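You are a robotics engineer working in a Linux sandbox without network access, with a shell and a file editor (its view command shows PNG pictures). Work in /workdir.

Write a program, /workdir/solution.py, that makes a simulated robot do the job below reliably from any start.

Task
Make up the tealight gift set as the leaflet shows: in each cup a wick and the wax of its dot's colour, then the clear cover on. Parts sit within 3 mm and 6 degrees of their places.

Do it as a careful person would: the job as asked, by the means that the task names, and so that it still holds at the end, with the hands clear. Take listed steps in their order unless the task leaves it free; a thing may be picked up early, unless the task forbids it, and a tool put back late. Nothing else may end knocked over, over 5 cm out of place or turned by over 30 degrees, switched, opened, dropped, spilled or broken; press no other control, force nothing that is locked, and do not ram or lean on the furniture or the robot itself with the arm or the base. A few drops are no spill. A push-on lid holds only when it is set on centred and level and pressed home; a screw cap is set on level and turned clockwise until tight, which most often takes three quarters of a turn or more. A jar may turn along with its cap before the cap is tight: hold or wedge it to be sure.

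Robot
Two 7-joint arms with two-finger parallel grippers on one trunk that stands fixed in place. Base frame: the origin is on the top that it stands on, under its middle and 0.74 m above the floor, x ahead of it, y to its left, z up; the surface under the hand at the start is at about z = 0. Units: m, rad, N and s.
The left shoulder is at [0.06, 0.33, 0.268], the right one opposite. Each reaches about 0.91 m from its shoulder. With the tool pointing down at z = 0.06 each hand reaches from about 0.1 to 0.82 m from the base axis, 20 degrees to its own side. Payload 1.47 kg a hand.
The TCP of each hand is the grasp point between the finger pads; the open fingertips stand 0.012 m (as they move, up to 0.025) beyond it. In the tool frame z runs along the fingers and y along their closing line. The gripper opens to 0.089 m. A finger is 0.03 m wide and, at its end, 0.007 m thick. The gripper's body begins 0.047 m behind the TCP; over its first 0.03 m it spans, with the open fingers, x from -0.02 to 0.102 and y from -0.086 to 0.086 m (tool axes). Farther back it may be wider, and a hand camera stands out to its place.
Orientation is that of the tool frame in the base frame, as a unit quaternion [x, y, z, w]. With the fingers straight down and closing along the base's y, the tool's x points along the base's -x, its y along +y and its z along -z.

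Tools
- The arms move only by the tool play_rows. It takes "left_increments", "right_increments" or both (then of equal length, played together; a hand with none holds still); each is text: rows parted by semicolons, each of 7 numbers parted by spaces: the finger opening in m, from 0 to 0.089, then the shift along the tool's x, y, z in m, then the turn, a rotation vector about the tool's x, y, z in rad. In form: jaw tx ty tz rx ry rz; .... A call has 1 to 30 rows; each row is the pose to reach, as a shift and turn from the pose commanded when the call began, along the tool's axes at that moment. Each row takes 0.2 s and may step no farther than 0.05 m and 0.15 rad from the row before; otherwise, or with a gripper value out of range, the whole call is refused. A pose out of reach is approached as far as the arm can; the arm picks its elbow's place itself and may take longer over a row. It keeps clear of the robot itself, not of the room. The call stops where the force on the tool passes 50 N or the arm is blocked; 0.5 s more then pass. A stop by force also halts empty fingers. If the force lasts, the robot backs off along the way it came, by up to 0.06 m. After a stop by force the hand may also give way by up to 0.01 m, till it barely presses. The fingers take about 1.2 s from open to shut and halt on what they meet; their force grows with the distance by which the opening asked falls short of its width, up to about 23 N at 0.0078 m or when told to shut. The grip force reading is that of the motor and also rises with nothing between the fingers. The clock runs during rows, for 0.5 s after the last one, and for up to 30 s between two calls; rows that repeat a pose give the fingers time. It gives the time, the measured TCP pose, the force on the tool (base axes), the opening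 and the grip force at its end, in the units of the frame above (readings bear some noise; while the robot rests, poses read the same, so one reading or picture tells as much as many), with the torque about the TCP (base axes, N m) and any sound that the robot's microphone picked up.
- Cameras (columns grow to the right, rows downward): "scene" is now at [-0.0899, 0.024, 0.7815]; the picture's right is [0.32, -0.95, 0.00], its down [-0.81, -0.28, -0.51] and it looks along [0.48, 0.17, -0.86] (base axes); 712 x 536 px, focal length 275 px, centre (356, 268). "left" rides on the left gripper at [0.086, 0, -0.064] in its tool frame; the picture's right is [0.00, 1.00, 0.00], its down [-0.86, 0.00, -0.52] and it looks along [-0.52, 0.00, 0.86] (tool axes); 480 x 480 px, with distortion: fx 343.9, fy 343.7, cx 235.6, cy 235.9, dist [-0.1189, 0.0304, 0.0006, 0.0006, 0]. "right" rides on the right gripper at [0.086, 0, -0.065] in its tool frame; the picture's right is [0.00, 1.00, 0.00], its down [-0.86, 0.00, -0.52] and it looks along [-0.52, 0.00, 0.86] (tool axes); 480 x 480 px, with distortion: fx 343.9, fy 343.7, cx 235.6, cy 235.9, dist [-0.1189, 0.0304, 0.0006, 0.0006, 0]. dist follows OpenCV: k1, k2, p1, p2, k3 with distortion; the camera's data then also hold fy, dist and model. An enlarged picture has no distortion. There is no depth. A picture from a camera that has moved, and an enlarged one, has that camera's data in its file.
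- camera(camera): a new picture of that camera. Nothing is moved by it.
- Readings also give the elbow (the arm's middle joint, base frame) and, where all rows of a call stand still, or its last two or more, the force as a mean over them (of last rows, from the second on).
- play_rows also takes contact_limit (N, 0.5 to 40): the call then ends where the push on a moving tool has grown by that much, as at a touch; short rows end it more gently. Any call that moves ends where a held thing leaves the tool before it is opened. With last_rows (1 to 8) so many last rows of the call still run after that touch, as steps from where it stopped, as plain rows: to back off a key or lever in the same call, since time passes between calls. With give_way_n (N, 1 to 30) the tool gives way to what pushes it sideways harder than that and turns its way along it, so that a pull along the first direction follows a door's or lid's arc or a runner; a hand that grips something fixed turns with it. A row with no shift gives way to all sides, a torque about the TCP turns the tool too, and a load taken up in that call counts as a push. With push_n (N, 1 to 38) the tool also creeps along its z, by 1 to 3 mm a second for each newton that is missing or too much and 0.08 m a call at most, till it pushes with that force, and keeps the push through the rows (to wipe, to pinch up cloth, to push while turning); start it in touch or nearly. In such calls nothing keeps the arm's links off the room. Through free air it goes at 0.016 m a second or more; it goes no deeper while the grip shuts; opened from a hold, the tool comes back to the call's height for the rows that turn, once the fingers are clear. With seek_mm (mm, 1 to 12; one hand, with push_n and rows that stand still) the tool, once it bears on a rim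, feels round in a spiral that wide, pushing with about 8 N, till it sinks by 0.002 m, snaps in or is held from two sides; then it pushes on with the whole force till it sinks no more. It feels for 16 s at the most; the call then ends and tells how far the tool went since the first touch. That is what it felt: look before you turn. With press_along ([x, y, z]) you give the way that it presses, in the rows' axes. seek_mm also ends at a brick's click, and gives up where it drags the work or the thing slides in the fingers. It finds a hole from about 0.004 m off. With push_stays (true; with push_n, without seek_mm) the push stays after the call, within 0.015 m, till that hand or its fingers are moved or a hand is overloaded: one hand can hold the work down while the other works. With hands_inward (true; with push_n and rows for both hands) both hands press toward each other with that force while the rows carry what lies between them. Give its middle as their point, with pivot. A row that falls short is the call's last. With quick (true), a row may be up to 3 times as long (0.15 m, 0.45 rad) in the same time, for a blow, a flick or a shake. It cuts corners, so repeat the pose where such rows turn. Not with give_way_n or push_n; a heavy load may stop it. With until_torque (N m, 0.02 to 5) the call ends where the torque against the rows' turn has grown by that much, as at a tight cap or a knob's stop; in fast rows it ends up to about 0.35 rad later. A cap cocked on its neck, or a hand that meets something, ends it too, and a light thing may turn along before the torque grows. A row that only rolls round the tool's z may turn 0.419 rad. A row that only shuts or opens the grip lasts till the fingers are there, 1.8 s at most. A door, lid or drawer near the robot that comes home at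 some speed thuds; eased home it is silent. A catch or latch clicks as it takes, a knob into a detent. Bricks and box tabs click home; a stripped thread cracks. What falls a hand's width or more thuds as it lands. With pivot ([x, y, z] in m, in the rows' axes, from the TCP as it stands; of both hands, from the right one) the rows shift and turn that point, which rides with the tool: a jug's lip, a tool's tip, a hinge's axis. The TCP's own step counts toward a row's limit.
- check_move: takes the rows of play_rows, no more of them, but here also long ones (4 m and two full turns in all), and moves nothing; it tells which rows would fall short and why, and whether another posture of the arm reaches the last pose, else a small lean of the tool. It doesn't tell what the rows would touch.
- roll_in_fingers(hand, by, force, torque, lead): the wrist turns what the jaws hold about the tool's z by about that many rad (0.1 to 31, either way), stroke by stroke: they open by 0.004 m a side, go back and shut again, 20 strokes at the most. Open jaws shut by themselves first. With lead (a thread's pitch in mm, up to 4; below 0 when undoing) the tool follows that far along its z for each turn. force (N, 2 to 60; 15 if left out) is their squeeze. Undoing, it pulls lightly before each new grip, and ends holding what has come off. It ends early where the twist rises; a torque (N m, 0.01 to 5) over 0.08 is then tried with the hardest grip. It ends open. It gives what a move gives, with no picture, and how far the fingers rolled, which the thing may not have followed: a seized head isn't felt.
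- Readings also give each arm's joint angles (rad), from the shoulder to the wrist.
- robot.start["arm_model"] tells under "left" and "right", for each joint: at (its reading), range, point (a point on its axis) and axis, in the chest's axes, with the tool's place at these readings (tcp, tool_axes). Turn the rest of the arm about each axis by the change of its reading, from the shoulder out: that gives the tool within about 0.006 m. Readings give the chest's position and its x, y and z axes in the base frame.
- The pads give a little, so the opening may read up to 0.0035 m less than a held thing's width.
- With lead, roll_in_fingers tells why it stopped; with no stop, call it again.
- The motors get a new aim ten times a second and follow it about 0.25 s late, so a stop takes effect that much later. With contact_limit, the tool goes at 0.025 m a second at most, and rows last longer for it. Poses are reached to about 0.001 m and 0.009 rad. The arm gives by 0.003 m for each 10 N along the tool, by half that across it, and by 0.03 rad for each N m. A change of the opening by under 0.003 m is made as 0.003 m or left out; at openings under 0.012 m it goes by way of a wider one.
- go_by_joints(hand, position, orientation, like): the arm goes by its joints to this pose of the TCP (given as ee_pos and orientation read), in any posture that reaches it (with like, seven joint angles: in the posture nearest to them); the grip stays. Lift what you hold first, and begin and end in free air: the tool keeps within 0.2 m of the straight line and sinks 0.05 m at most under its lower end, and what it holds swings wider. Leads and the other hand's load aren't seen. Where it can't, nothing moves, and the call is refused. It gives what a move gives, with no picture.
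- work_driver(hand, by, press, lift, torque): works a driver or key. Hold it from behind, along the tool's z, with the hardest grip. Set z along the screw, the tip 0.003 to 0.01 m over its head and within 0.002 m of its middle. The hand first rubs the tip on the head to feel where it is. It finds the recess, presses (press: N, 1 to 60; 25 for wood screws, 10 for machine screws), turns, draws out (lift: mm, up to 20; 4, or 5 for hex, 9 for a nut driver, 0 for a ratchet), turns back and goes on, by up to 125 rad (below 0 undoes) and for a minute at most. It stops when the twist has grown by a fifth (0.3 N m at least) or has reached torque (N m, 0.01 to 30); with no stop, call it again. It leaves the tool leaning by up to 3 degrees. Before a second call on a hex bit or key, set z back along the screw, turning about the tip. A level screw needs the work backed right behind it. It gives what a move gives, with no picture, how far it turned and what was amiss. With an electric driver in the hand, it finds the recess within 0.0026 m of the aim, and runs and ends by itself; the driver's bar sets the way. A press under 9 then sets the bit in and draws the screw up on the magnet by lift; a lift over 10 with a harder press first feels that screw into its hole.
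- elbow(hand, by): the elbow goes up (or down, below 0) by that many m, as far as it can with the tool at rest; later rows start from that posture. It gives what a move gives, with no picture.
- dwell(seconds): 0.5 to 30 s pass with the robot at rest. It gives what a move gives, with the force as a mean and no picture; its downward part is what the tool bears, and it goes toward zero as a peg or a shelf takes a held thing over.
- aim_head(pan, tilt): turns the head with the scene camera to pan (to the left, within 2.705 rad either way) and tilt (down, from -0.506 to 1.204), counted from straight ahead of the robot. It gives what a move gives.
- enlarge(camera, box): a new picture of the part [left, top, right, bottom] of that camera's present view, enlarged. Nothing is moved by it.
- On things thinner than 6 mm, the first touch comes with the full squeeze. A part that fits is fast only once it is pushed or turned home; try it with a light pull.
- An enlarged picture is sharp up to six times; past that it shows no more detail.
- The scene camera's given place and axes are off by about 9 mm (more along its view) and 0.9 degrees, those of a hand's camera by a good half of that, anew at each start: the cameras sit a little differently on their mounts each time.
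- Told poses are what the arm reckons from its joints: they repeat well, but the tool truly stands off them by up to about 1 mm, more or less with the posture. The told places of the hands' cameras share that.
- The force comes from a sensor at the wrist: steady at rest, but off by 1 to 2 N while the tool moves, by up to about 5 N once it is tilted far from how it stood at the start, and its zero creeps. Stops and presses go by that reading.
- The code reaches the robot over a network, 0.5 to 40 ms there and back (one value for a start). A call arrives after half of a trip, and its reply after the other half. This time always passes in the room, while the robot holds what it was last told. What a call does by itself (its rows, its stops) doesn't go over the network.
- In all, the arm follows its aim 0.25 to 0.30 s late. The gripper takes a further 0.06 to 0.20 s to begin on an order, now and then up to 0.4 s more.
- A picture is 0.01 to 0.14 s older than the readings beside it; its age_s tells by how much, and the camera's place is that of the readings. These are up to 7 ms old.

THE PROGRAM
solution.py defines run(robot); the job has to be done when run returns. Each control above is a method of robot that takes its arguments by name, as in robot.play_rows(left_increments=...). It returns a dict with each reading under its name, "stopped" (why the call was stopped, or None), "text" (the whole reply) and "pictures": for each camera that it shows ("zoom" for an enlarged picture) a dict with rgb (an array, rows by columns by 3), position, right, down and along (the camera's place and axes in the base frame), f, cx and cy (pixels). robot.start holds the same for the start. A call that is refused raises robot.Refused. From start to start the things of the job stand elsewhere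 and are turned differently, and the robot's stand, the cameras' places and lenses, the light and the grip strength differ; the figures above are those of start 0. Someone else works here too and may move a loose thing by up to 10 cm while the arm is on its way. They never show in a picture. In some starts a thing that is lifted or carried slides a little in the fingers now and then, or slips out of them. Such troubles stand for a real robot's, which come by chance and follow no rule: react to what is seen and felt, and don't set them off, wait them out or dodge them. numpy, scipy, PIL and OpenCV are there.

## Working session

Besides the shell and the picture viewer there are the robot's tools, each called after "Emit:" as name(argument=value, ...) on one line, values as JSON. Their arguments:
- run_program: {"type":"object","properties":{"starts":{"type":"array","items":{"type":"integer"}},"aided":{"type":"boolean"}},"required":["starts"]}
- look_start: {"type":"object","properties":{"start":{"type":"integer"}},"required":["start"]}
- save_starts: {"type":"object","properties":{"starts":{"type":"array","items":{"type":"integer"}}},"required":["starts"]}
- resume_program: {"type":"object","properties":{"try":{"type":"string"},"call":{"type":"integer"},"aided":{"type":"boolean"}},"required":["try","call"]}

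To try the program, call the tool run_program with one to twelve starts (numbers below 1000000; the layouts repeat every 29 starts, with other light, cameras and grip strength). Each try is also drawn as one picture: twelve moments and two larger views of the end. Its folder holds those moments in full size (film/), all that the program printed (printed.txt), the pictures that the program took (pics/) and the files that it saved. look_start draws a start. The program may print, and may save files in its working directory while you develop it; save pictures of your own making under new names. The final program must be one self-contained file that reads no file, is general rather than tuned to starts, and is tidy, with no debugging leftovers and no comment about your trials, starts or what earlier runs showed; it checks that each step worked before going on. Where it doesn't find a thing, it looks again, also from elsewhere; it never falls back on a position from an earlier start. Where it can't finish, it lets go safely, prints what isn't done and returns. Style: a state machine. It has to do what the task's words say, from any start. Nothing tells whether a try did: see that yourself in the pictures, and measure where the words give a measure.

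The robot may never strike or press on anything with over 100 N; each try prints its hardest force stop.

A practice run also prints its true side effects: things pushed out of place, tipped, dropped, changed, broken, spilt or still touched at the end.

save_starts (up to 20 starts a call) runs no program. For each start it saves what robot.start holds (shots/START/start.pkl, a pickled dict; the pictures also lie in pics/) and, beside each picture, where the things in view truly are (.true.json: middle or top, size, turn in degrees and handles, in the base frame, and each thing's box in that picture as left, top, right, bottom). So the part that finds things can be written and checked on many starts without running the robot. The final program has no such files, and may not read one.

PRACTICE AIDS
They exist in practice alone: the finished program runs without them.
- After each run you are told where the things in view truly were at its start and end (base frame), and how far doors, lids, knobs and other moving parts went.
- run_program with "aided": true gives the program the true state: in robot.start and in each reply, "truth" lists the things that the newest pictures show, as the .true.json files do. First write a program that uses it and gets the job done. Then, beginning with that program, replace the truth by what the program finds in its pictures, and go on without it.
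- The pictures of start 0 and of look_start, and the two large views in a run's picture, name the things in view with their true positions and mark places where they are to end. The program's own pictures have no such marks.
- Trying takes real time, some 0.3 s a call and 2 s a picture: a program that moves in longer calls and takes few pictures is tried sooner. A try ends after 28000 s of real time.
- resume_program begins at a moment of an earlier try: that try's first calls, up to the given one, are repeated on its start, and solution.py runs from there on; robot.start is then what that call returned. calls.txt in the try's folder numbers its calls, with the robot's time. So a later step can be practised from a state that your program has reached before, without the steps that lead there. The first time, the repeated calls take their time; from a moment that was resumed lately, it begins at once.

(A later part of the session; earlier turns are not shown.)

```bash
cd /workdir && cat src/k_arm.py src/l_plan.py
```

```text
# ---------------------------------------------------------------- the arm

DOWN = np.diag([-1.0, 1.0, -1.0])
WIDE_OPEN = 0.089


def pointing(yaw, lean=0.0):
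    """Tool axes: straight down, leant about the closing line (camera side down if positive), turned."""
    return rot("z", yaw) @ rot("y", lean) @ DOWN


def fingertip(opening):
    """How far the fingertips stand beyond the TCP."""
    return np.interp(opening, [0, 0.02, 0.036, 0.045, 0.06, 0.089], [0.0241, 0.0251, 0.0245, 0.0234, 0.0208, 0.012])


class Kinematics:
    """Closed-form model of a 7-joint arm with a ball shoulder, from the robot's own description."""

    def __init__(self, start, hand):
        model = start["arm_model"][hand]
        chest = np.array(start["chest axes"]).T
        points = np.array(model["point"] + [model["tcp"]]) @ chest.T + start["chest position"]
        axes = np.array(model["axis"]) @ chest.T
        for i, angle in enumerate(model["at"]):
            back = turn(-angle * unit(axes[i]))
            points[i + 1:] = (points[i + 1:] - points[i]) @ back.T + points[i]
            axes[i + 1:] = axes[i + 1:] @ back.T
        self.shoulder = points[1]
        self.upper, self.fore, self.hand = np.diff(points[[1, 3, 5, 7]], axis=0) * [1, 0, 1]
        self.signs = np.sign(axes[:, 1] + axes[:, 2])
        self.limits = np.array(model["range"])

    def forward(self, joints):
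        """TCP places, tool axes, elbows and wrists for rows of joint angles."""
        t = np.atleast_2d(joints) * self.signs
        upper = rot("z", t[:, 0]) @ rot("y", t[:, 1]) @ rot("z", t[:, 2])
        fore = upper @ rot("y", t[:, 3])
        hand = fore @ rot("z", t[:, 4]) @ rot("y", t[:, 5])
        elbow = self.shoulder + upper @ self.upper
        wrist = elbow + fore @ self.fore
        return wrist + hand @ self.hand, hand @ rot("z", t[:, 6] + np.pi), elbow, wrist

    def postures(self, place, axes):
        """Rows of joint angles that reach a pose with the wrist bent its usual way, over the range of the last joint."""
        t7 = np.linspace(-2.6, 2.6, 161)
        hand = axes @ rot("z", -t7 - np.pi)
        reach = np.einsum("nji,nj->ni", hand, self.shoulder - place + hand @ self.hand)
        a, b = np.linalg.norm(self.upper), np.linalg.norm(self.fore)
        with np.errstate(invalid="ignore"):
            t4 = np.arccos(((reach ** 2).sum(1) - a * a - b * b) / (2 * a * b))
            t4 += np.arctan2(self.upper[0], self.upper[2]) - np.arctan2(self.fore[0], self.fore[2])
            back = -(rot("y", -np.nan_to_num(t4)) @ self.upper + self.fore)
            t6 = wrap(np.arccos(back[:, 2] / np.hypot(reach[:, 0], reach[:, 2])) - np.arctan2(reach[:, 0], reach[:, 2]))
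        real = np.isfinite(t4 + t6)
        if not real.any():
            return np.zeros((0, 7))
        t4, t6, t7, hand, reach, back = (v[real] for v in (t4, t6, t7, hand, reach, back))
        mid = np.einsum("nij,nj->ni", rot("y", t6), reach)
        t5 = wrap(np.arctan2(back[:, 1], back[:, 0]) - np.arctan2(mid[:, 1], mid[:, 0]))
        upper = hand @ rot("y", -t6) @ rot("z", -t5) @ rot("y", -t4)
        t1, t2 = np.arctan2(upper[:, 1, 2], upper[:, 0, 2]), np.arccos(np.clip(upper[:, 2, 2], -1, 1))
        t3 = np.arctan2(upper[:, 2, 1], -upper[:, 2, 0])
        q = np.vstack([np.c_[t1, t2, t3, t4, t5, t6, t7],
                       np.c_[wrap(t1 + np.pi), -t2, wrap(t3 + np.pi), t4, t5, t6, t7]]) * self.signs
        usual = (np.abs(q[:, 4]) < 1.5) & (q[:, 5] > 0.25) & (np.abs(q[:, 2]) < 1.6)
        return q[usual & ((q > self.limits[:, 0] + 0.02) & (q < self.limits[:, 1] - 0.02)).all(1)]

    def strain(self, q):
        """How awkward postures are: the elbow swung out or folded tight, twisted, or close to a joint's limit."""
        room = np.minimum(q - self.limits[:, 0], self.limits[:, 1] - q)
        swivel, folded = np.sin(q[:, 1]) * np.sin(q[:, 2]), np.maximum(1 - room[:, 3] / 0.22, 0)
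        return 10 * swivel ** 2 + 14 * folded ** 2 + 0.5 * q[:, 4] ** 2 + 0.2 * q[:, 2] ** 2 + (0.03 / room).sum(1)

    def best(self, place, axes):
        """The easiest posture for a pose and its strain; (None, inf) if there is none."""
        q = self.postures(place, axes)
        if not len(q):
            return None, np.inf
        strain = self.strain(q)
        return q[strain.argmin()], strain.min()


class Arm:
    """One arm's readings and elementary moves. A move returns whether it ran to its end."""

    def __init__(self, robot, hand):
        self.robot, self.hand, self.model = robot, hand, Kinematics(robot.start, hand)
        self.read(robot.start)
        self.jaw = min(self.width, WIDE_OPEN)

    def read(self, reply):
        self.place = np.array(reply[f"{self.hand}_ee_pos"])
        self.axes = Rotation.from_quat(reply[f"{self.hand}_orientation"]).as_matrix()
        self.joints, self.width = np.array(reply[f"{self.hand}_joint angles"]), reply[f"{self.hand}_grip_width"]
        return not reply.get("stopped")

    def row_to(self, place, axes):
        return np.concatenate([(place - self.place) @ self.axes, Rotation.from_matrix(self.axes.T @ axes).as_rotvec()], -1)

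    def play(self, rows, **options):
        text = ";".join(" ".join(f"{v:.6f}" for v in (self.jaw, *row)) for row in rows)
        return self.read(self.robot.play_rows(**{f"{self.hand}_increments": text}, **options))

    def glide(self, place, axes=None, step=0.025, **options):
        """Goes to a pose in a straight line."""
        row = self.row_to(place, self.axes if axes is None else axes)
        count = int(min(max(np.linalg.norm(row[:3]) / step, np.linalg.norm(row[3:]) / 0.1), 28)) + 1
        return self.play(np.outer(np.r_[1:count + 1, count] / count, row), **options)

    def shift(self, by, **options):
        return self.glide(self.place + by, **options)

    def follow(self, places, axes):
        """Goes through poses that lie a row's step apart."""
        for rows in np.array_split(np.arange(len(places)), len(places) // 25 + 1):
            if not self.play(self.row_to(places[rows], axes[rows])):
                return False
            left = self.row_to(places[rows[-1]], axes[rows[-1]])
            if np.linalg.norm(left[:3]) > 0.01 or np.linalg.norm(left[3:]) > 0.035:
                return False
        return True

    def grip(self, opening):
        self.jaw = opening
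        self.play(np.zeros((1, 6)))
        return self.play(np.zeros((2, 6)))

    def swing(self, joints):
        """Goes to a posture by the joints, on a way of the robot's choosing: for use high over the table."""
        place, axes = (v[0] for v in self.model.forward(joints)[:2])
        return self.read(self.robot.go_by_joints(hand=self.hand, position=place.tolist(), like=np.asarray(joints).tolist(),
                                                 orientation=Rotation.from_matrix(axes).as_quat().tolist()))


# ---------------------------------------------------------------- the scene and its clearance

ROBOT_COLUMNS = ((0.06, 0.33, 0.07), (-0.02, 0.0, 0.08), (0.06, -0.33, 0.09))
WALLS = (0.645, -0.5)


def hand_spheres(opening):
    """Rows (x, y, z, radius) of spheres that enclose the hand, in the tool frame."""
    half, tip = opening / 2, fingertip(opening)
    side = np.vstack([
        grid([-0.0142, 0.0142], [half + 0.001, half + 0.006], [tip - 0.001], [0.0005]),
        grid(np.linspace(-0.0115, 0.0115, 5), [half + 0.0035], tip - np.arange(0.0036, 0.02, 0.005), [0.0036]),
        grid([-0.009, 0, 0.009], [half + 0.0065], tip - np.array([0.0255, 0.033, 0.0405]), [0.0065]),
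        np.linspace([0, half + 0.013, tip - 0.05, 0.014], [0, half + 0.031, -0.066, 0.017], 4),
        [[0, half / 2 + 0.04, -0.082, 0.02], [0, 0.02, -0.067, 0.023], [0.075, 0.015, -0.09, 0.032],
         [0, 0.025, -0.11, 0.044], [-0.06, 0.015, -0.13, 0.032]]])
    middle = np.vstack([grid(np.linspace(0.03, 0.085, 4), [0], [-0.066], [0.022]), grid([0], [0], [-0.16, -0.2, -0.24], [0.052])])
    return np.vstack([side, side * [1, -1, 1, 1], middle])


def part_spheres(part):
    """Spheres that enclose a part."""
    radius, height = SIZES[part.kind]
    along = np.linspace(-0.08, 0.08, 5) if part.kind == "cover" else np.zeros(1)
    return np.c_[part.middle + np.outer(along, part.axes[:, 0]), np.full(len(along), np.hypot(radius, height / 2))]


def hull_points(part):
    """Points whose hull holds a part, with a little to spare."""
    radius, height = SIZES[part.kind]
    if part.kind == "cover":
        points = grid(*(np.array([-1, 1]) * (half + 0.002) for half in (COVER_HALF_LENGTH, radius)), [0, height])
    else:
        points = np.vstack([circle(UP * z, radius + 0.002, 12)[0] for z in (-0.002, height)])
    return points @ part.axes.T + part.foot


def columns(points):
    return np.min([np.hypot(points[..., 0] - x, points[..., 1] - y) - radius for x, y, radius in ROBOT_COLUMNS], 0)


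def walls(points):
    return np.minimum(WALLS[0] - points[..., 0], points[..., 1] - WALLS[1])


def unexplored(points):
    """What may stand on the table before it has been looked at."""
    return points[..., 2] - 0.17


@dataclass
class Scene:
    """What is known of the table. Seated parts are kept by their step, in the holder's frame."""
    holder: np.ndarray = None
    boards: list = field(default_factory=list)
    obstacles: list = field(default_factory=lambda: [unexplored])
    loose: list = field(default_factory=list)
    seated: dict = field(default_factory=dict)

    def parts(self):
        return self.loose + [part.out_of(*frame_of(self.holder)) for part in self.seated.values()]

    def empty_pockets(self):
        return [i for i in range(4) if ("cup", i) not in self.seated]

    def to_holder(self, points):
        u, v, z = np.moveaxis(local(self.holder, points), -1, 0)
        return np.min([outside(np.abs(u) - half, np.maximum(low - v, v - high), z - top)
                       for (half, low, high), top in ((BASE_OUTLINE, DOT_TOP), (PLATFORM_OUTLINE, PLATFORM_TOP))], 0)

    def to_ground(self, points):
        return np.min([points[..., 2]] + [slab(*board, BOARD_TOP)(points) for board in self.boards], 0)

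    def known(self, without=None):
        """Distance functions of the robot's stand, the holder and the parts."""
        parts = [partial(distance_to, part) for part in self.parts() if part is not without]
        return [columns] + parts + ([] if self.holder is None else [self.to_holder])

    def crowding(self, spheres, places, axes, scale, without=None):
        """For each pose of the tool, a cost that is 1 for each thing touched and soars beyond that."""
        centres = spheres[:, :3] @ axes.transpose(0, 2, 1) + places[:, None]
        middle = centres.mean(1)
        extent = np.linalg.norm(centres - middle[:, None], axis=2).max(initial=0) + spheres[:, 3].max() + 5 * scale
        cost = np.zeros(len(places))
        for solid in [self.to_ground, walls] + self.obstacles + self.known(without):
            near = solid(middle) < extent
            if near.any():
                gap = (solid(centres[near]) - spheres[:, 3]).min(1)
                cost[near] += np.exp(-np.maximum(gap, 0) / scale) + 2000 * np.maximum(-gap, 0)
        return cost

    def free_spots(self):
        """A few roomy, level places within easy reach, as rows (x, y, z); those on a board come first."""
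        cells = table_cells(np.array([[0.24, -0.12], [0.46, 0.62]]))
        low, high = (np.dstack([cells, np.full(cells.shape[:2], z)]) for z in (-1.0, 0.03))
        inside = np.max([np.full(cells.shape[:2], -1.0)] + [-slab(*board, BOARD_TOP)(low) for board in self.boards], 0)
        room = np.min([solid(high) for solid in self.obstacles + self.known()], 0)
        merit = np.minimum(room, 0.1) + 0.02 * (inside > 0) + 0.1 * np.minimum(np.abs(inside), 0.06)
        spots = np.reshape(peaks(merit * (np.abs(inside) > 0.025), cells, 0.05, 0.04, 6), (-1, 2))
        return np.c_[spots, BOARD_TOP * (self.to_ground(np.c_[spots, np.full(len(spots), 0.005)]) < 0)]


# ---------------------------------------------------------------- planning

PINCH_WIDTH = {"cup": 0.0403, "wick": 0.0023, "cover": 0.053, **dict.fromkeys(WAXES, 0.0357)}
# How far a part may drop onto its seat where the fingers can't follow it down.
DROP = {"cup": 0.002, "wick": 0.002, "cover": 0.002, **dict.fromkeys(WAXES, 0.005)}
APPROACH = 0.05
MOST_LEAN, MOST_SEAT_LEAN, MOST_COST, MOST_SEAT_COST = 1.2, 0.65, 9.0, 5.5
RELAY_COST, LYING_WICK = 1.5, 1.73


def approach_opening(kind):
    return PINCH_WIDTH[kind] + 0.012


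def release_opening(kind):
    return max(PINCH_WIDTH[kind] + 0.005, 0.012)


def grips(kind):
    """Ways to hold a part, as its poses in the tool frame with their cost as score, cheapest first.

    A grip pinches the part's axis at some depth under its top, at some inset from the fingertips
    and some offset across the pads, with the part leant in the pads' plane.
    """
    depths, insets, offsets, leans = [0.006, 0.003, 0.0095], [0.004], [0, -0.007, 0.007], np.arange(-11, 12) * 0.15
    if kind == "wick":
        depths, insets, offsets = np.arange(0.008, 0.029, 0.004), [0.004, 0.0025], [0, -0.006, 0.006, -0.012, 0.012]
        leans = np.arange(-13, 14) * 0.15
    elif kind == "cover":
        depths, offsets, leans = [0.016], [0], np.arange(-3, 4) * 0.15
    radius, height = SIZES[kind]
    tip, found = fingertip(PINCH_WIDTH[kind]), []
    for lean, axes in zip(leans, pointing(0, leans).transpose(0, 2, 1)):
        for depth, inset, offset in product(depths, insets, offsets):
            foot = [offset, 0, tip - inset] - axes[:, 2] * (height - depth)
            disc = foot + axes[:, 2] * DISC_HEIGHT + np.outer([-radius, 0, radius], axes[:, 0])
            if kind != "wick" or outside(np.abs(disc[:, 0]) - 0.015, disc[:, 2] - tip).min() > 0.002:
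                cost = 0.6 * abs(lean) + 30 * abs(offset) + 25 * abs(depth - depths[0]) + 300 * (insets[0] - inset)
                found.append(Part(kind, foot, axes, cost))
    return sorted(found, key=lambda grip: grip.score)


def spun(part):
    """Feet and axes of the poses that are the same as a part's; in the first its y is level."""
    if part.kind == "cover":
        axes = part.axes @ rot("z", np.array([0, np.pi]))
    else:
        spins = np.linspace(0, 2 * np.pi, 24, endpoint=False)
        axes = rot("z", np.arctan2(part.up[1], part.up[0])) @ rot("y", part.tilt) @ rot("z", spins)
    return np.tile(part.foot, (len(axes), 1)), axes


@dataclass
class Pose:
    """A pose of the tool, a posture that reaches it, and the cost of choosing it."""
    place: np.ndarray
    axes: np.ndarray
    joints: np.ndarray = None
    cost: float = np.inf


class Planner:
    """Chooses grips, viewpoints and routes. Poses that led to a setback are shunned afterwards."""

    def __init__(self, model, scene):
        self.model, self.scene, self.shunned = model, scene, []

    def forearm_cost(self, joints):
        _, _, elbows, wrists = self.model.forward(joints)
        points = np.linspace(wrists, elbows, 6, axis=1)
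        gaps = np.min([solid(points) for solid in self.scene.obstacles + [walls]], 0).min(1) - 0.06
        return np.exp(-np.maximum(gaps, 0) / 0.015) + 500 * np.maximum(-gaps, 0)

    def easiest(self, places, axes, costs, bound=MOST_COST):
        """The cheapest of some poses once the arm's strain is added; its cost is infinite if none will do."""
        best = Pose(None, None)
        for pose in self.shunned:
            costs = costs + 1.5 * np.exp(-((places - pose.place) ** 2).sum(1) / 0.03 ** 2 - ((axes - pose.axes) ** 2).sum((1, 2)) / 0.3)
        for i in np.argsort(costs):
            if costs[i] >= min(bound, best.cost):
                break
            joints, strain = self.model.best(places[i], axes[i])
            cost = costs[i] + 0.1 * strain
            if cost < min(bound, best.cost):
                cost += self.forearm_cost(joints)[0]
            if cost < min(bound, best.cost):
                best = Pose(places[i], axes[i], joints, cost)
        return best

    def holding(self, feet, axes, grip, spheres, without=None):
        """Places, axes and costs of the tool poses that hold a part, with this grip, at each of its poses."""
        tools = axes @ grip.axes.T
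        places = feet - tools @ grip.foot
        lean = np.arccos(np.clip(-tools[:, 2, 2], -1, 1))
        costs, usable = np.full(len(feet), np.inf), lean < MOST_LEAN
        costs[usable] = 0.7 * lean[usable] ** 2 + self.scene.crowding(spheres, places[usable], tools[usable], 0.004, without)
        return places, tools, costs

    def seating(self, seat, grip, bound=MOST_COST):
        """The tool's pose that sets a held part on its seat."""
        if np.arccos(np.clip(-grip.up[2], -1, 1)) > MOST_SEAT_LEAN:
            return Pose(None, None)
        (feet, axes), drop = spun(seat), UP * DROP[grip.kind]
        places, tools, costs = self.holding(feet + drop, axes, grip, hand_spheres(release_opening(grip.kind)))
        facing_off = tools[:, :, 0] @ (placed(self.scene.holder, np.zeros(3)) - seat.foot) * -3
        return self.easiest(places - drop, tools, costs + np.maximum(facing_off, 0), min(bound, MOST_SEAT_COST))

    def setting_down(self, spots, grip, bound=MOST_COST):
        """The tool's pose that leaves a held part on a free spot: so that it stands up, or else lying with room round it."""
        safe = {"wick": 0.42, "cover": 0.0}.get(grip.kind, 0.7)
        lying = {"wick": LYING_WICK, "cover": 0.0}.get(grip.kind, np.pi / 2)
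        tilts = np.unique(np.r_[np.linspace(-safe, safe, 7), -lying, lying])
        spot, yaw, tilt = grid(range(len(spots)), np.linspace(0, 2 * np.pi, 12, endpoint=False), tilts).T
        axes = rot("z", yaw) @ rot("y", tilt)
        feet = spots[spot.astype(int)] - axes[:, :, 2] * SIZES[grip.kind][1] / 2
        feet[:, 2] = spots[spot.astype(int), 2] + foot_height(grip.kind, np.cos(tilt)) + 0.001
        places, tools, costs = self.holding(feet, axes, grip, hand_spheres(release_opening(grip.kind)))
        costs += 0.05 * spot + np.where(np.abs(tilt) > safe, 3.0, 0.6 * (tilt / max(safe, 0.1)) ** 2)
        return self.easiest(places - UP * 0.001, tools, costs, bound)

    def picking(self, part, seat):
        """The tool's pose that takes a part such that it can go on to its seat, if need be by way of a free spot."""
        hand = hand_spheres(approach_opening(part.kind))
        spheres, poses, spots = np.vstack([hand, hand - [0, 0, APPROACH, 0]]), spun(part), self.scene.free_spots()
        best, bound = Pose(None, None), 2 * MOST_COST
        for grip in grips(part.kind):
            left = bound - grip.score
            pose = self.easiest(*self.holding(*poses, grip, spheres, part), min(left, MOST_COST))
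            if pose.cost < left:
                left = min(left - pose.cost, MOST_COST)
                onward = self.seating(seat, grip, left).cost
                if not np.isfinite(onward) and left > RELAY_COST and (part.tilt > 0.1 or not np.isfinite(best.cost)):
                    onward = RELAY_COST + self.setting_down(spots, grip, left - RELAY_COST).cost + MOST_COST / 2 * (part.tilt < 0.1)
                if grip.score + pose.cost + onward < bound:
                    best, bound = pose, grip.score + pose.cost + onward
        return best

    def viewpoint(self, point, spheres, now, earlier=(), distance=0.2, yaws=None, leans=(0.0, 0.3, -0.25)):
        """A pose from which the camera sees a point, and from another side than the earlier views did."""
        yaws = np.linspace(0, 2 * np.pi, 12, endpoint=False) if yaws is None else yaws
        yaw, lean, back, aside, ahead = grid(yaws, leans, [0, 0.04, 0.09], [0, -0.05, 0.05], [0, 0.04]).T
        axes = pointing(yaw, lean)
        sights = np.einsum("nij,nj->ni", axes, np.outer(distance + back, CAMERA_AXES[:, 2]) + np.c_[ahead, aside, 0 * back])
        places = point - sights - axes @ CAMERA_PLACE
        costs = 6 * back + 4 * np.abs(aside) + 4 * ahead + 0.6 * np.abs(lean - leans[0]) + 0.03 * ((axes - now.axes) ** 2).sum((1, 2))
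        costs += 2 * self.scene.crowding(spheres, places, axes, 0.015)
        line = point - unit(sights)[:, None] * np.linspace(0.04, 0.16, 9)[:, None]
        costs += 3 * (np.min([solid(line) for solid in self.scene.obstacles + [columns]], 0).min(1) < 0.008)
        for view in earlier:
            costs += 3 * np.maximum(1 - np.arccos(np.clip(unit(sights) @ unit(point - view.place), -1, 1)) / 0.8, 0) ** 2
        return self.easiest(places, axes, costs)

    def beside(self, pose, shift):
        """A pose shifted, in the posture nearest to its own; the pose itself if that is out of reach."""
        options = self.model.postures(pose.place + shift, pose.axes)
        if not len(options):
            return pose
        return replace(pose, place=pose.place + shift, joints=options[((options - pose.joints) ** 2).sum(1).argmin()])

    def route(self, start, goal, spheres):
        """The postures to pass through between two poses: straight, or higher up, or over the middle of the table."""
        def cost(route):
            steps = np.vstack([np.linspace(a, b, int(np.abs(b - a).max() / 0.05) + 3) for a, b in zip(route, route[1:])])
            crowding = self.scene.crowding(spheres, *self.model.forward(steps)[:2], 0.012) + self.forearm_cost(steps)
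            return np.sum(crowding[1:] * np.abs(np.diff(steps, axis=0)).max(1)) * 10 + crowding.max() + 0.3 * len(route)

        routes = []
        for height in (0, 0.14, 0.19, 0.25, 0.32):
            ends = [self.beside(pose, UP * (height - pose.place[2])).joints if height > pose.place[2] + 0.01 else None
                    for pose in (start, goal)]
            middle = np.array([0.32, np.clip((start.place[1] + goal.place[1]) / 2, -0.1, 0.6), max(height, 0.25)])
            home = np.r_[self.model.best(middle, pointing(np.pi))[0][:6], (start.joints[6] + goal.joints[6]) / 2]
            for way in ([ends[0], ends[1]], [ends[0], home, ends[1]]):
                routes.append([start.joints, *(q for q in way if q is not None), goal.joints])
        return min(routes, key=cost)

    def path(self, route):
        """The tool's places and axes along a route, a row's step apart, with a pause at each corner."""
        rows = []
        for a, b in zip(route, route[1:]):
            share = np.linspace(0, 1, 60)
            places, axes = self.model.forward(a + np.outer(share, b - a))[:2]
            turns = Rotation.from_matrix(axes[1:] @ axes[:-1].transpose(0, 2, 1)).magnitude()
            progress = np.r_[0, np.cumsum(np.maximum(np.linalg.norm(np.diff(places, axis=0), axis=1) / 0.035, turns / 0.105) + 1e-6)]
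            marks = np.interp(np.linspace(0, progress[-1], int(progress[-1]) + 2)[1:], progress, share)
            rows.append(a + np.outer(np.r_[marks, 1], b - a))
        return self.model.forward(np.vstack(rows))[:2]
```

```bash
cd /workdir && cat dev/spy.py dev/build.py dev/data.py dev/tver3.py dev/lg.py dev/show.py dev/dbg.py; ls runs | tail -30
```

```text
import pickle, time, traceback
np.set_printoptions(precision=4, suppress=True, linewidth=250)
NAMES={'deep metal cup':'cup','pressed wax blank':'wax','waxed wick':'wick','clear cover':'cover','tealight holder':'holder'}
CAP=1700
class SpyRobot:
    def __init__(s,robot,log): s.r=robot; s.start=robot.start; s.Refused=robot.Refused; s.log=log; s.truth=[]; s.n=0; s.last=robot.start
    def __getattr__(s,name):
        def call(**k):
            s.n+=1
            try: o=getattr(s.r,name)(**k)
            except s.Refused as e: print(f'   #{s.n} {name} REFUSED',e,k if name!='play_rows' else '',file=s.log); raise
            if o.get('truth') is not None and name in('camera','enlarge'): s.truth=[t for t in o['truth'] if 'size' in t]
            if name in('camera','enlarge'): s.pic=o['pictures']['left' if name=='camera' else 'zoom']
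            else: s.last=o
            snd=[l for l in o['text'].split('\n') if 'sound' in l.lower() or 'microphone' in l.lower()]
            if o.get('stopped') or snd or 'seek_mm' in k: print(f'   #{s.n} {name} stop:',str(o.get('stopped'))[:130],snd,'p',o.get('left_ee_pos'),'F',o.get('left_wrist_force'),'w',o.get('left_grip_width'),[l for l in o['text'].split('\n') if not l.startswith(('left_','right_','clock','chest','head'))] if 'seek_mm' in k else '',file=s.log)
            return o
        return call
class SpyMachine(Machine):
    def __init__(s,robot):
        s.log=open('log.txt','w',buffering=1); s.data=[]; s.state=None; s.t0=time.time()
        super().__init__(SpyRobot(robot,s.log))
        for n in 'make_room survey calibrate take_stock seek_wicks choose locate grasp carry insert verify inspect set_down recover finish'.split():
            if hasattr(s,n): setattr(s,n,s.wrap(n,getattr(s,n)))
    def wrap(s,n,f):
        def g(*a):
            s.state=n; s.data.append(dict(state=n,step=s.step,call=s.robot.n,part=s.pk(s.part),held=s.pk(s.held),holder=s.scene.holder,loose=[s.pk(p) for p in s.scene.loose],seated={k:s.pk(p) for k,p in s.scene.seated.items()},pics=[],colours=s.colours))
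            if n!='choose': print(f'[{n}] {s.step} call {s.robot.n} clock {s.robot.last["clock"]:.0f} real {time.time()-s.t0:.0f} cpu {time.process_time():.0f}',file=s.log)
            if time.time()-s.t0>CAP: raise KeyboardInterrupt
            try: r=f(*a)
            except Exception as e: print('  !! SETBACK' if isinstance(e,(Setback,s.robot.Refused)) else traceback.format_exc(),e,'w',s.arm.width,file=s.log); raise
            if n in('take_stock','seek_wicks') and r==s.choose:
                T=[t for d in s.data[-4:] for p in d['pics'] for t in p['truth']]
                print('      loose',len(s.scene.loose),'missing',[k for k in SIZES if s.missing(k)>0],[s.fmt(p,T) for p in s.scene.loose if p.tilt>0.1 or 'err' not in s.fmt(p,T)],file=s.log)
            return r
        return g
    def travel(s,goal):
        q0=s.arm.joints
        try: super().travel(goal)
        finally:
            if goal.joints is not None:
                r=s.arm.row_to(goal.place,goal.axes); d=np.abs(s.arm.joints-goal.joints)[3:].max()
                s.data[-1].setdefault('moves',[]).append((q0,goal.joints,s.arm.joints,goal.place,goal.axes,r))
                if d>0.8 or s.arm.joints[3]>3.12 or np.linalg.norm(r[:3])>0.004 or np.linalg.norm(r[3:])>0.02: print('   travel to',goal.place,'left',r,'q',s.arm.joints.round(2),'plan',goal.joints.round(2),[l for l in s.robot.last['text'].split('\n') if not l.startswith(('left_','right_','clock','chest','head'))],file=s.log)
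    def pk(s,p): return p and (p.kind,p.foot,p.axes,p.score)
    def snap(s,box=None):
        p0,R0=s.arm.place,s.arm.axes; v=super().snap(box); creep=s.arm.row_to(p0,R0)
        pic=dict(s.robot.pic); pic['rgb']=cv2.imencode('.png',pic['rgb'])[1]
        s.data[-1]['pics'].append(dict(pic=pic,p=s.arm.place,R=s.arm.axes,w=s.arm.width,truth=s.robot.truth,box=box,creep=creep,held=s.pk(s.held)))
        return v
    def fmt(s,a,T=None):
        if isinstance(a,list): return '['+', '.join(s.fmt(x) for x in a)+']'
        if isinstance(a,Part):
            k='wax' if a.kind in WAXES else a.kind
            T=[t for t in (T or s.robot.truth) if NAMES.get(t['name'])==k]
            x=min(T,key=lambda t:np.linalg.norm(a.middle-t['centre'])) if T else None
            e=f" err{((a.middle-x['centre'])*1000).round(1)} t{x['tilt']}" if x and np.linalg.norm(a.middle-x['centre'])<0.02 else ''
            return f"<{a.kind} {(a.middle*1000).round(1)} up{a.up.round(2)} t{np.degrees(a.tilt):.0f} s{a.score:.2f}{e}>"
        if isinstance(a,float): return f'{a:.3f}'
        return str(a)
    def note(s,*a):
        extra=''
        if a[0] in('holder','calibrated'): extra=[(t['centre'],t['yaw']) for t in s.robot.truth if 'holder' in t['name']]
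        if a[0]=='held': extra='world '+s.fmt(a[1].out_of(s.arm.place,s.arm.axes))+s.fmt(a[2].out_of(s.arm.place,s.arm.axes))
        print('  ',*[s.fmt(x) for x in a],extra,file=s.log)
def run(robot):
    m=SpyMachine(robot)
    try: m.run()
    except KeyboardInterrupt: print('CAP')
    finally: pickle.dump(dict(data=m.data,mount=m.mount,start={k:v for k,v in robot.start.items() if k!='pictures'}),open('data.pkl','wb'))
    print('calls',m.robot.n,'real',round(time.time()-m.t0))
import glob,sys
parts=sorted(glob.glob('/workdir/src/[a-y]_*.py'))
txt=''.join(open(p).read() for p in parts)
open('/workdir/dev/sol.py','w').write(txt)
if len(sys.argv)>1:
    extra=''.join(open(p).read() for p in sys.argv[1:] if p!='-')
    open('/workdir/solution.py','w').write(txt+extra)
import sys; sys.path.insert(0,'/workdir/dev')
from dbg import *
import glob,os
def rv(p,mount,off=0):
    pic=dict(p['pic'])
    if pic['rgb'].ndim<3: pic['rgb']=cv2.imdecode(pic['rgb'],1)
    return View(pic,p['p']-p['R']@(np.zeros(3)+off),p['R'],mount)
def run(name): return pickle.load(open(f'/workdir/runs/{name}/data.pkl','rb'))
from data import *
np.set_printoptions(precision=1)
def cases(names,layers=('wick',)):
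    for name in names:
        D=run(name); mount=D['mount']
        for d,e in zip(D['data'],D['data'][1:]):
            if d['state']=='verify' and len(d['pics'])==4 and d['step'][0] in layers:
                yield name,d,[rv(p,mount) for p in d['pics'][1::2]],e['holder'],[t for p in d['pics'] for t in p['truth']]
def seat_of(d,h,layer):
    return Part(d['colours'][d['step'][1]] if layer=='wax' else layer,np.array([POCKET_X[d['step'][1]],0,SEAT_LEVEL[layer]])).out_of(*frame_of(h))
if __name__=='__main__':
    ims=[]
    for name,d,V,h,T in cases(sys.argv[1:]):
        f=measure_seated(V,seat_of(d,h,'wick')); print(V[0].size,f.score,np.degrees(f.tilt))
        ims+=[crop(v,f.middle,[([f.foot,f.top],(255,0,0))],half=0.025,size=330) for v in V]
    show.mont(ims,4)
import sys,re
# usage: lg.py run pattern  -> lines matching pattern with the step
for name in sys.argv[2:]:
    step=''; print('==',name)
    for l in open(f'/workdir/runs/{name}/log.txt'):
        m=re.match(r"\[(\w+)\] (None|\('\w+', \w+\)) call (\d+)",l)
        if m: step=m[1][:4]+re.sub(r"[(', )]",'',m[2])+'#'+m[3]
        if re.search(sys.argv[1],l): print(step,re.sub(r'\s+',' ',l).replace(' up[0. 0. 1.]','').replace('[ ','[')[:int(__import__('os').environ.get('W',230))])
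import sys,pickle,cv2,numpy as np,glob
def load(s):
    return pickle.load(open(sorted(glob.glob(f'/workdir/runs/00[78]_start{s}/data.pkl'))[-1],'rb'))
def mont(ims,n,out='/workdir/dev/m.png',size=None):
    if size: ims=[cv2.resize(i,(size,size),interpolation=cv2.INTER_AREA) for i in ims]
    H=max(i.shape[0] for i in ims); W=max(i.shape[1] for i in ims)
    ims=[cv2.copyMakeBorder(i,0,H-i.shape[0],0,W-i.shape[1],0) for i in ims]
    while len(ims)%n: ims.append(np.zeros_like(ims[0]))
    cv2.imwrite(out,np.vstack([np.hstack(ims[i:i+n]) for i in range(0,len(ims),n)])[...,::-1])
if __name__=='__main__':
    D=load(sys.argv[1]); tags=sys.argv[2].split(',')
    mont([d['pic']['rgb'] for d in D['data'] if d['tag'] in tags],int(sys.argv[3]),size=int(sys.argv[4]) if len(sys.argv)>4 else None)
import sys,time,pickle; sys.path.insert(0,'/workdir/dev')
import show
from sol import *
np.set_printoptions(precision=4,suppress=True,linewidth=200)
def crop(v,centre,pts=(),half=0.04,img=None,size=240):
    c=v.project(np.array(centre)); h=half*v.scale(np.array(centre)); k=size/(2*h)
    M=np.array([[k,0,size/2-k*c[0]],[0,k,size/2-k*c[1]]])
    im=cv2.warpAffine(v.rgb if img is None else np.dstack([np.clip(img,0,255)]*3).astype(np.uint8),M,(size,size),flags=cv2.INTER_LINEAR)
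    for P,col in pts:
        if len(P):
            for u in v.project(np.array(P))*k+M[:,2]:
                if (u>=0).all() and (u<size-1).all(): im[int(u[1]):int(u[1])+2,int(u[0]):int(u[0])+2]=col
    return im
def rimpts(p,v):
    a,b=rims(p.kind,p.foot[None],p.axes[None],v.place)
    return np.vstack([a[0][0] if p.kind=='cup' else a[0][a[2]],b[0][b[2]],[p.top]])
KINDS={'deep metal cup':'cup','pressed wax blank':'cream','waxed wick':'wick','clear cover':'cover'}
def curvepts(p,v):
    a=part_curves(p.kind,p.foot[None],p.axes[None],v.place); return a[0][a[2]]
003_start0
004_start0
005_start0
006_start0
007_start10
007_start5
008_start1
008_start10
008_start11
008_start13
008_start15
008_start21
008_start22
008_start24
008_start25
008_start27
008_start28
008_start9
009_start20
009_start8
010_start13
010_start20
010_start21
010_start22
010_start24
010_start8
012_start116
013_start116
013_start117
013_start126
```

```bash
cd /workdir/dev && python3 build.py && python3 tver3.py 013_start116 013_start126 && cat ../runs/013_start126/log.txt | head -60 | cut -c1-220
```

```text
[480 480] 0.6405443538147038 1.0557028252339624
[480 480] 0.601418065140668 2.648107833485362
[480 480] 0.66439513218931 5.314678108640175
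[480 480] 0.5928891689286202 7.284299868923991
[480 480] 0.5614010436231206 3.3106164682392047
[480 480] 0.6493881186112043 2.6228909663394653
[480 480] 0.6073371618969441 2.986352048419504
[480 480] 0.6122692426333558 0.4200438413059593
[make_room] None call 0 clock 0 real 0 cpu 1
[survey] None call 5 clock 9 real 11 cpu 1
[calibrate] None call 39 clock 66 real 84 cpu 2
   travel to [0.2395 0.174  0.1181] left [-0.0002  0.0006  0.0007 -0.0027  0.0009 -0.0052] q [-0.17 -1.08  0.94  2.91  0.86  1.23  0.99] plan [ 0.69 -0.71  0.03  2.97  0.02  0.88  1.66] ["left joints allow a turn about t
   travel to [0.1839 0.1572 0.112 ] left [ 0.0001  0.0002 -0.0005  0.0003 -0.0018  0.0092] q [-0.11 -1.32  1.34  2.69  0.75  1.51  1.74] plan [ 0.79 -0.39  0.43  2.76 -0.14  1.16  2.6 ] ["left joints allow a turn about t
   calibrated [0.1917 0.1894 2.912 ] [-0.0019 -0.0001 -0.0123 -0.0054  0.0021 -0.0061] 0.874 [pink, cream, purple, teal] [([0.193, 0.194, 0.012], 167.0)]
[take_stock] None call 57 clock 97 real 128 cpu 8
[seek_wicks] None call 57 clock 97 real 163 cpu 30
   close look <wick [374.6 612.3  23.6] up[0. 0. 1.] t0 s0.66 err[-0.4 -0.7  4.6] t0> [<wick [374.7 613.   19. ] up[0. 0. 1.] t0 s0.65 err[-0.3  0.   0. ] t0>, <wick [358.7 570.3  28. ] up[0. 0. 1.] t0 s0.80 err[-0.3 -0.
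      loose 13 missing [] ['<cup [166.5 377.4  16.7] up[-0.   -0.4   0.92] t23 s0.88 err[-0.5 -0.6  0.7] t24>', '<wick [253.9 621.9  18.2] up[0.1  0.74 0.66] t49 s0.72 err[-1.1 -3.1  1.2] t50>']
[locate] ('cup', 3) call 66 clock 146 real 225 cpu 41
   travel to [0.326  0.4806 0.1252] left [ 0.0001  0.0004 -0.0002  0.004   0.      0.004 ] q [-1.64 -0.89  1.12  2.69  0.87  1.13  1.95] plan [-0.57 -0.41  0.06  2.76  0.03  0.79  2.6 ] ["left joints allow a turn about t
   located <cup [343.7 480.7  18.5] up[0. 0. 1.] t0 s1.06 err[-0.3 -0.3 -0.5] t0> 
[grasp] ('cup', 3) call 73 clock 163 real 246 cpu 41
   pick [0.3453 0.4824 0.046 ] [-0.3076 -0.3076 -0.9004] 0.219 <cup [ 9.8  0.  25.8] up[-0.43  0.   -0.9 ] t154 s1.06> 
   shift [0.     0.0005 0.    ] 0.764 
[carry] ('cup', 3) call 84 clock 182 real 274 cpu 44
   holder [0.1919 0.1894 2.9134 0.0003] 0.820 [([0.193, 0.194, 0.012], 167.0)]
   held <cup [ 9.4  0.  24.8] up[-0.43 -0.   -0.9 ] t155 s1.06> <cup [ 9.2  0.  24.5] up[-0.42  0.   -0.91] t155 s0.91> world <cup [118.2 207.3  89.3] up[-0. -0.  1.] t0 s1.06 err[ 0.2 -0.7  0.3] t1><cup [118.1 207.3  89
[insert] ('cup', 3) call 89 clock 192 real 294 cpu 45
   #93 play_rows stop: stopped in row 6 (left hand): the force on the tool changed by as much as was asked; the commanded pose now lies on the row's line [] p [0.1182, 0.2044, 0.0523] F [-0.3, 0.3, 0.8] w 0.0405 
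   inserted [-0.0002 -0.0007  0.0004] [0. 0. 0.] 
[verify] ('cup', 3) call 96 clock 203 real 310 cpu 45
   verify 0.834 <cup [117.  205.7  25.9] up[ 0.02 -0.01  1.  ] t1 s0.92 err[-0.  -0.3 -0.1] t0> [-0.1085 -1.0782  0.4977] 
[locate] ('cup', 2) call 106 clock 212 real 323 cpu 46
   located <cup [251.9 460.7  18.5] up[0. 0. 1.] t0 s1.06 err[-0.1 -0.3 -0.5] t0> 
[grasp] ('cup', 2) call 112 clock 221 real 335 cpu 47
   pick [0.257  0.4637 0.0441] [-0.2559 -0.1478 -0.9553] 0.158 <cup [ 1.9  0.  26.2] up[-0.3   0.   -0.96] t163 s1.06> 
   shift [-0.0005  0.0001  0.    ] 0.722 
[carry] ('cup', 2) call 123 clock 240 real 363 cpu 51
   holder [0.1915 0.1896 2.9114 0.    ] 0.848 [([0.193, 0.194, 0.012], 167.0)]
   held <cup [ 2.2  0.  26.3] up[-0.3  -0.   -0.96] t163 s1.06> <cup [ 2.4  0.1 25.5] up[-0.29 -0.01 -0.96] t163 s1.00> world <cup [166.3 194.9  89.7] up[-0. -0.  1.] t0 s1.06 err[-0.7 -0.1 -0.3] t0><cup [166.7 194.6  90
[insert] ('cup', 2) call 127 clock 244 real 371 cpu 52
   #131 play_rows stop: stopped in row 7 (left hand): the force on the tool changed by as much as was asked; the commanded pose now lies on the row's line [] p [0.1714, 0.1925, 0.0509] F [0.0, 0.6, 1.1] w 0.0405 
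   inserted [ 0.0005 -0.0003  0.0003] [0. 0. 0.] 
[verify] ('cup', 2) call 134 clock 254 real 387 cpu 52
   verify 0.670 <cup [166.9 195.   26.3] up[ 0.01 -0.02  1.  ] t1 s0.89 err[-0.1 -0.   0.3] t0> [ 0.0875 -0.4194  0.4487] 
[locate] ('cup', 1) call 144 clock 263 real 401 cpu 53
   located <cup [189.9 515.9  18.5] up[0. 0. 1.] t0 s1.05 err[-0.1 -0.1 -0.5] t0> 
[grasp] ('cup', 1) call 150 clock 274 real 417 cpu 53
   pick [0.192  0.518  0.0448] [-0.1057 -0.1057 -0.9888] 0.097 <cup [ 1.   0.  26.4] up[-0.15  0.   -0.99] t171 s1.05> 
   shift [0.0001 0.0001 0.    ] 0.686 
[carry] ('cup', 1) call 161 clock 291 real 442 cpu 57
   holder [0.1917 0.1897 2.9113 0.0003] 0.906 [([0.193, 0.194, 0.012], 167.0)]
   held <cup [ 1.   0.  25.9] up[-0.15 -0.   -0.99] t171 s1.05> <cup [ 1.2  0.1 25.2] up[-0.14 -0.01 -0.99] t172 s0.99> world <cup [218.4 184.1  88.6] up[ 0. -0.  1.] t0 s1.05 err[-0.6  0.1 -0.4] t1><cup [218.6 183.9  89
[insert] ('cup', 1) call 165 clock 295 real 453 cpu 58
   #169 play_rows stop: stopped in row 6 (left hand): the force on the tool changed by as much as was asked; the commanded pose now lies on the row's line [] p [0.2189, 0.1822, 0.0512] F [0.1, 0.3, 0.9] w 0.04 
   inserted [ 0.0005 -0.0004  0.0003] [0. 0. 0.] 
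[verify] ('cup', 1) call 172 clock 306 real 471 cpu 58
   verify 0.752 <cup [216.4 183.5  25.9] up[ 0.01 -0.02  1.  ] t1 s0.99 err[-0.6  0.5 -0.1] t0> [-0.0518 -0.4346  0.608 ] 
[locate] ('cup', 0) call 182 clock 316 real 485 cpu 59
   located <cup [166.4 378.2  16.5] up[ 0.   -0.38  0.92] t23 s0.90 err[-0.6  0.2  0.5] t24> 
[grasp] ('cup', 0) call 188 clock 327 real 502 cpu 60
   pick [0.1718 0.3692 0.042 ] [-0.5467  0.1785 -0.818 ] 0.572 <cup [10.7  0.  25.3] up[-0.56  0.   -0.83] t146 s0.90> 
   shift [ 0.     -0.0003  0.    ] 0.777 
[carry] ('cup', 0) call 199 clock 342 real 528 cpu 62
   holder [ 0.1914  0.1897  2.9125 -0.0002] 0.812 [([0.193, 0.194, 0.012], 167.0)]
   held <cup [10.1  0.  25.5] up[-0.57 -0.   -0.82] t145 s0.90> <cup [10.5 -0.3 24.5] up[-0.57  0.05 -0.82] t145 s1.00> world <cup [266.5 172.3  89.9] up[-0.  0.  1.] t0 s0.90 err[-0.5  0.3 -0.1] t3><cup [267.4 172.4  90
[insert] ('cup', 0) call 203 clock 346 real 537 cpu 63
   #207 play_rows stop: stopped in row 6 (left hand): the force on the tool changed by as much as was asked; the commanded pose now lies on the row's line [] p [0.2714, 0.1718, 0.0534] F [-0.2, 0.2, 1.5] w 0.0405 
```

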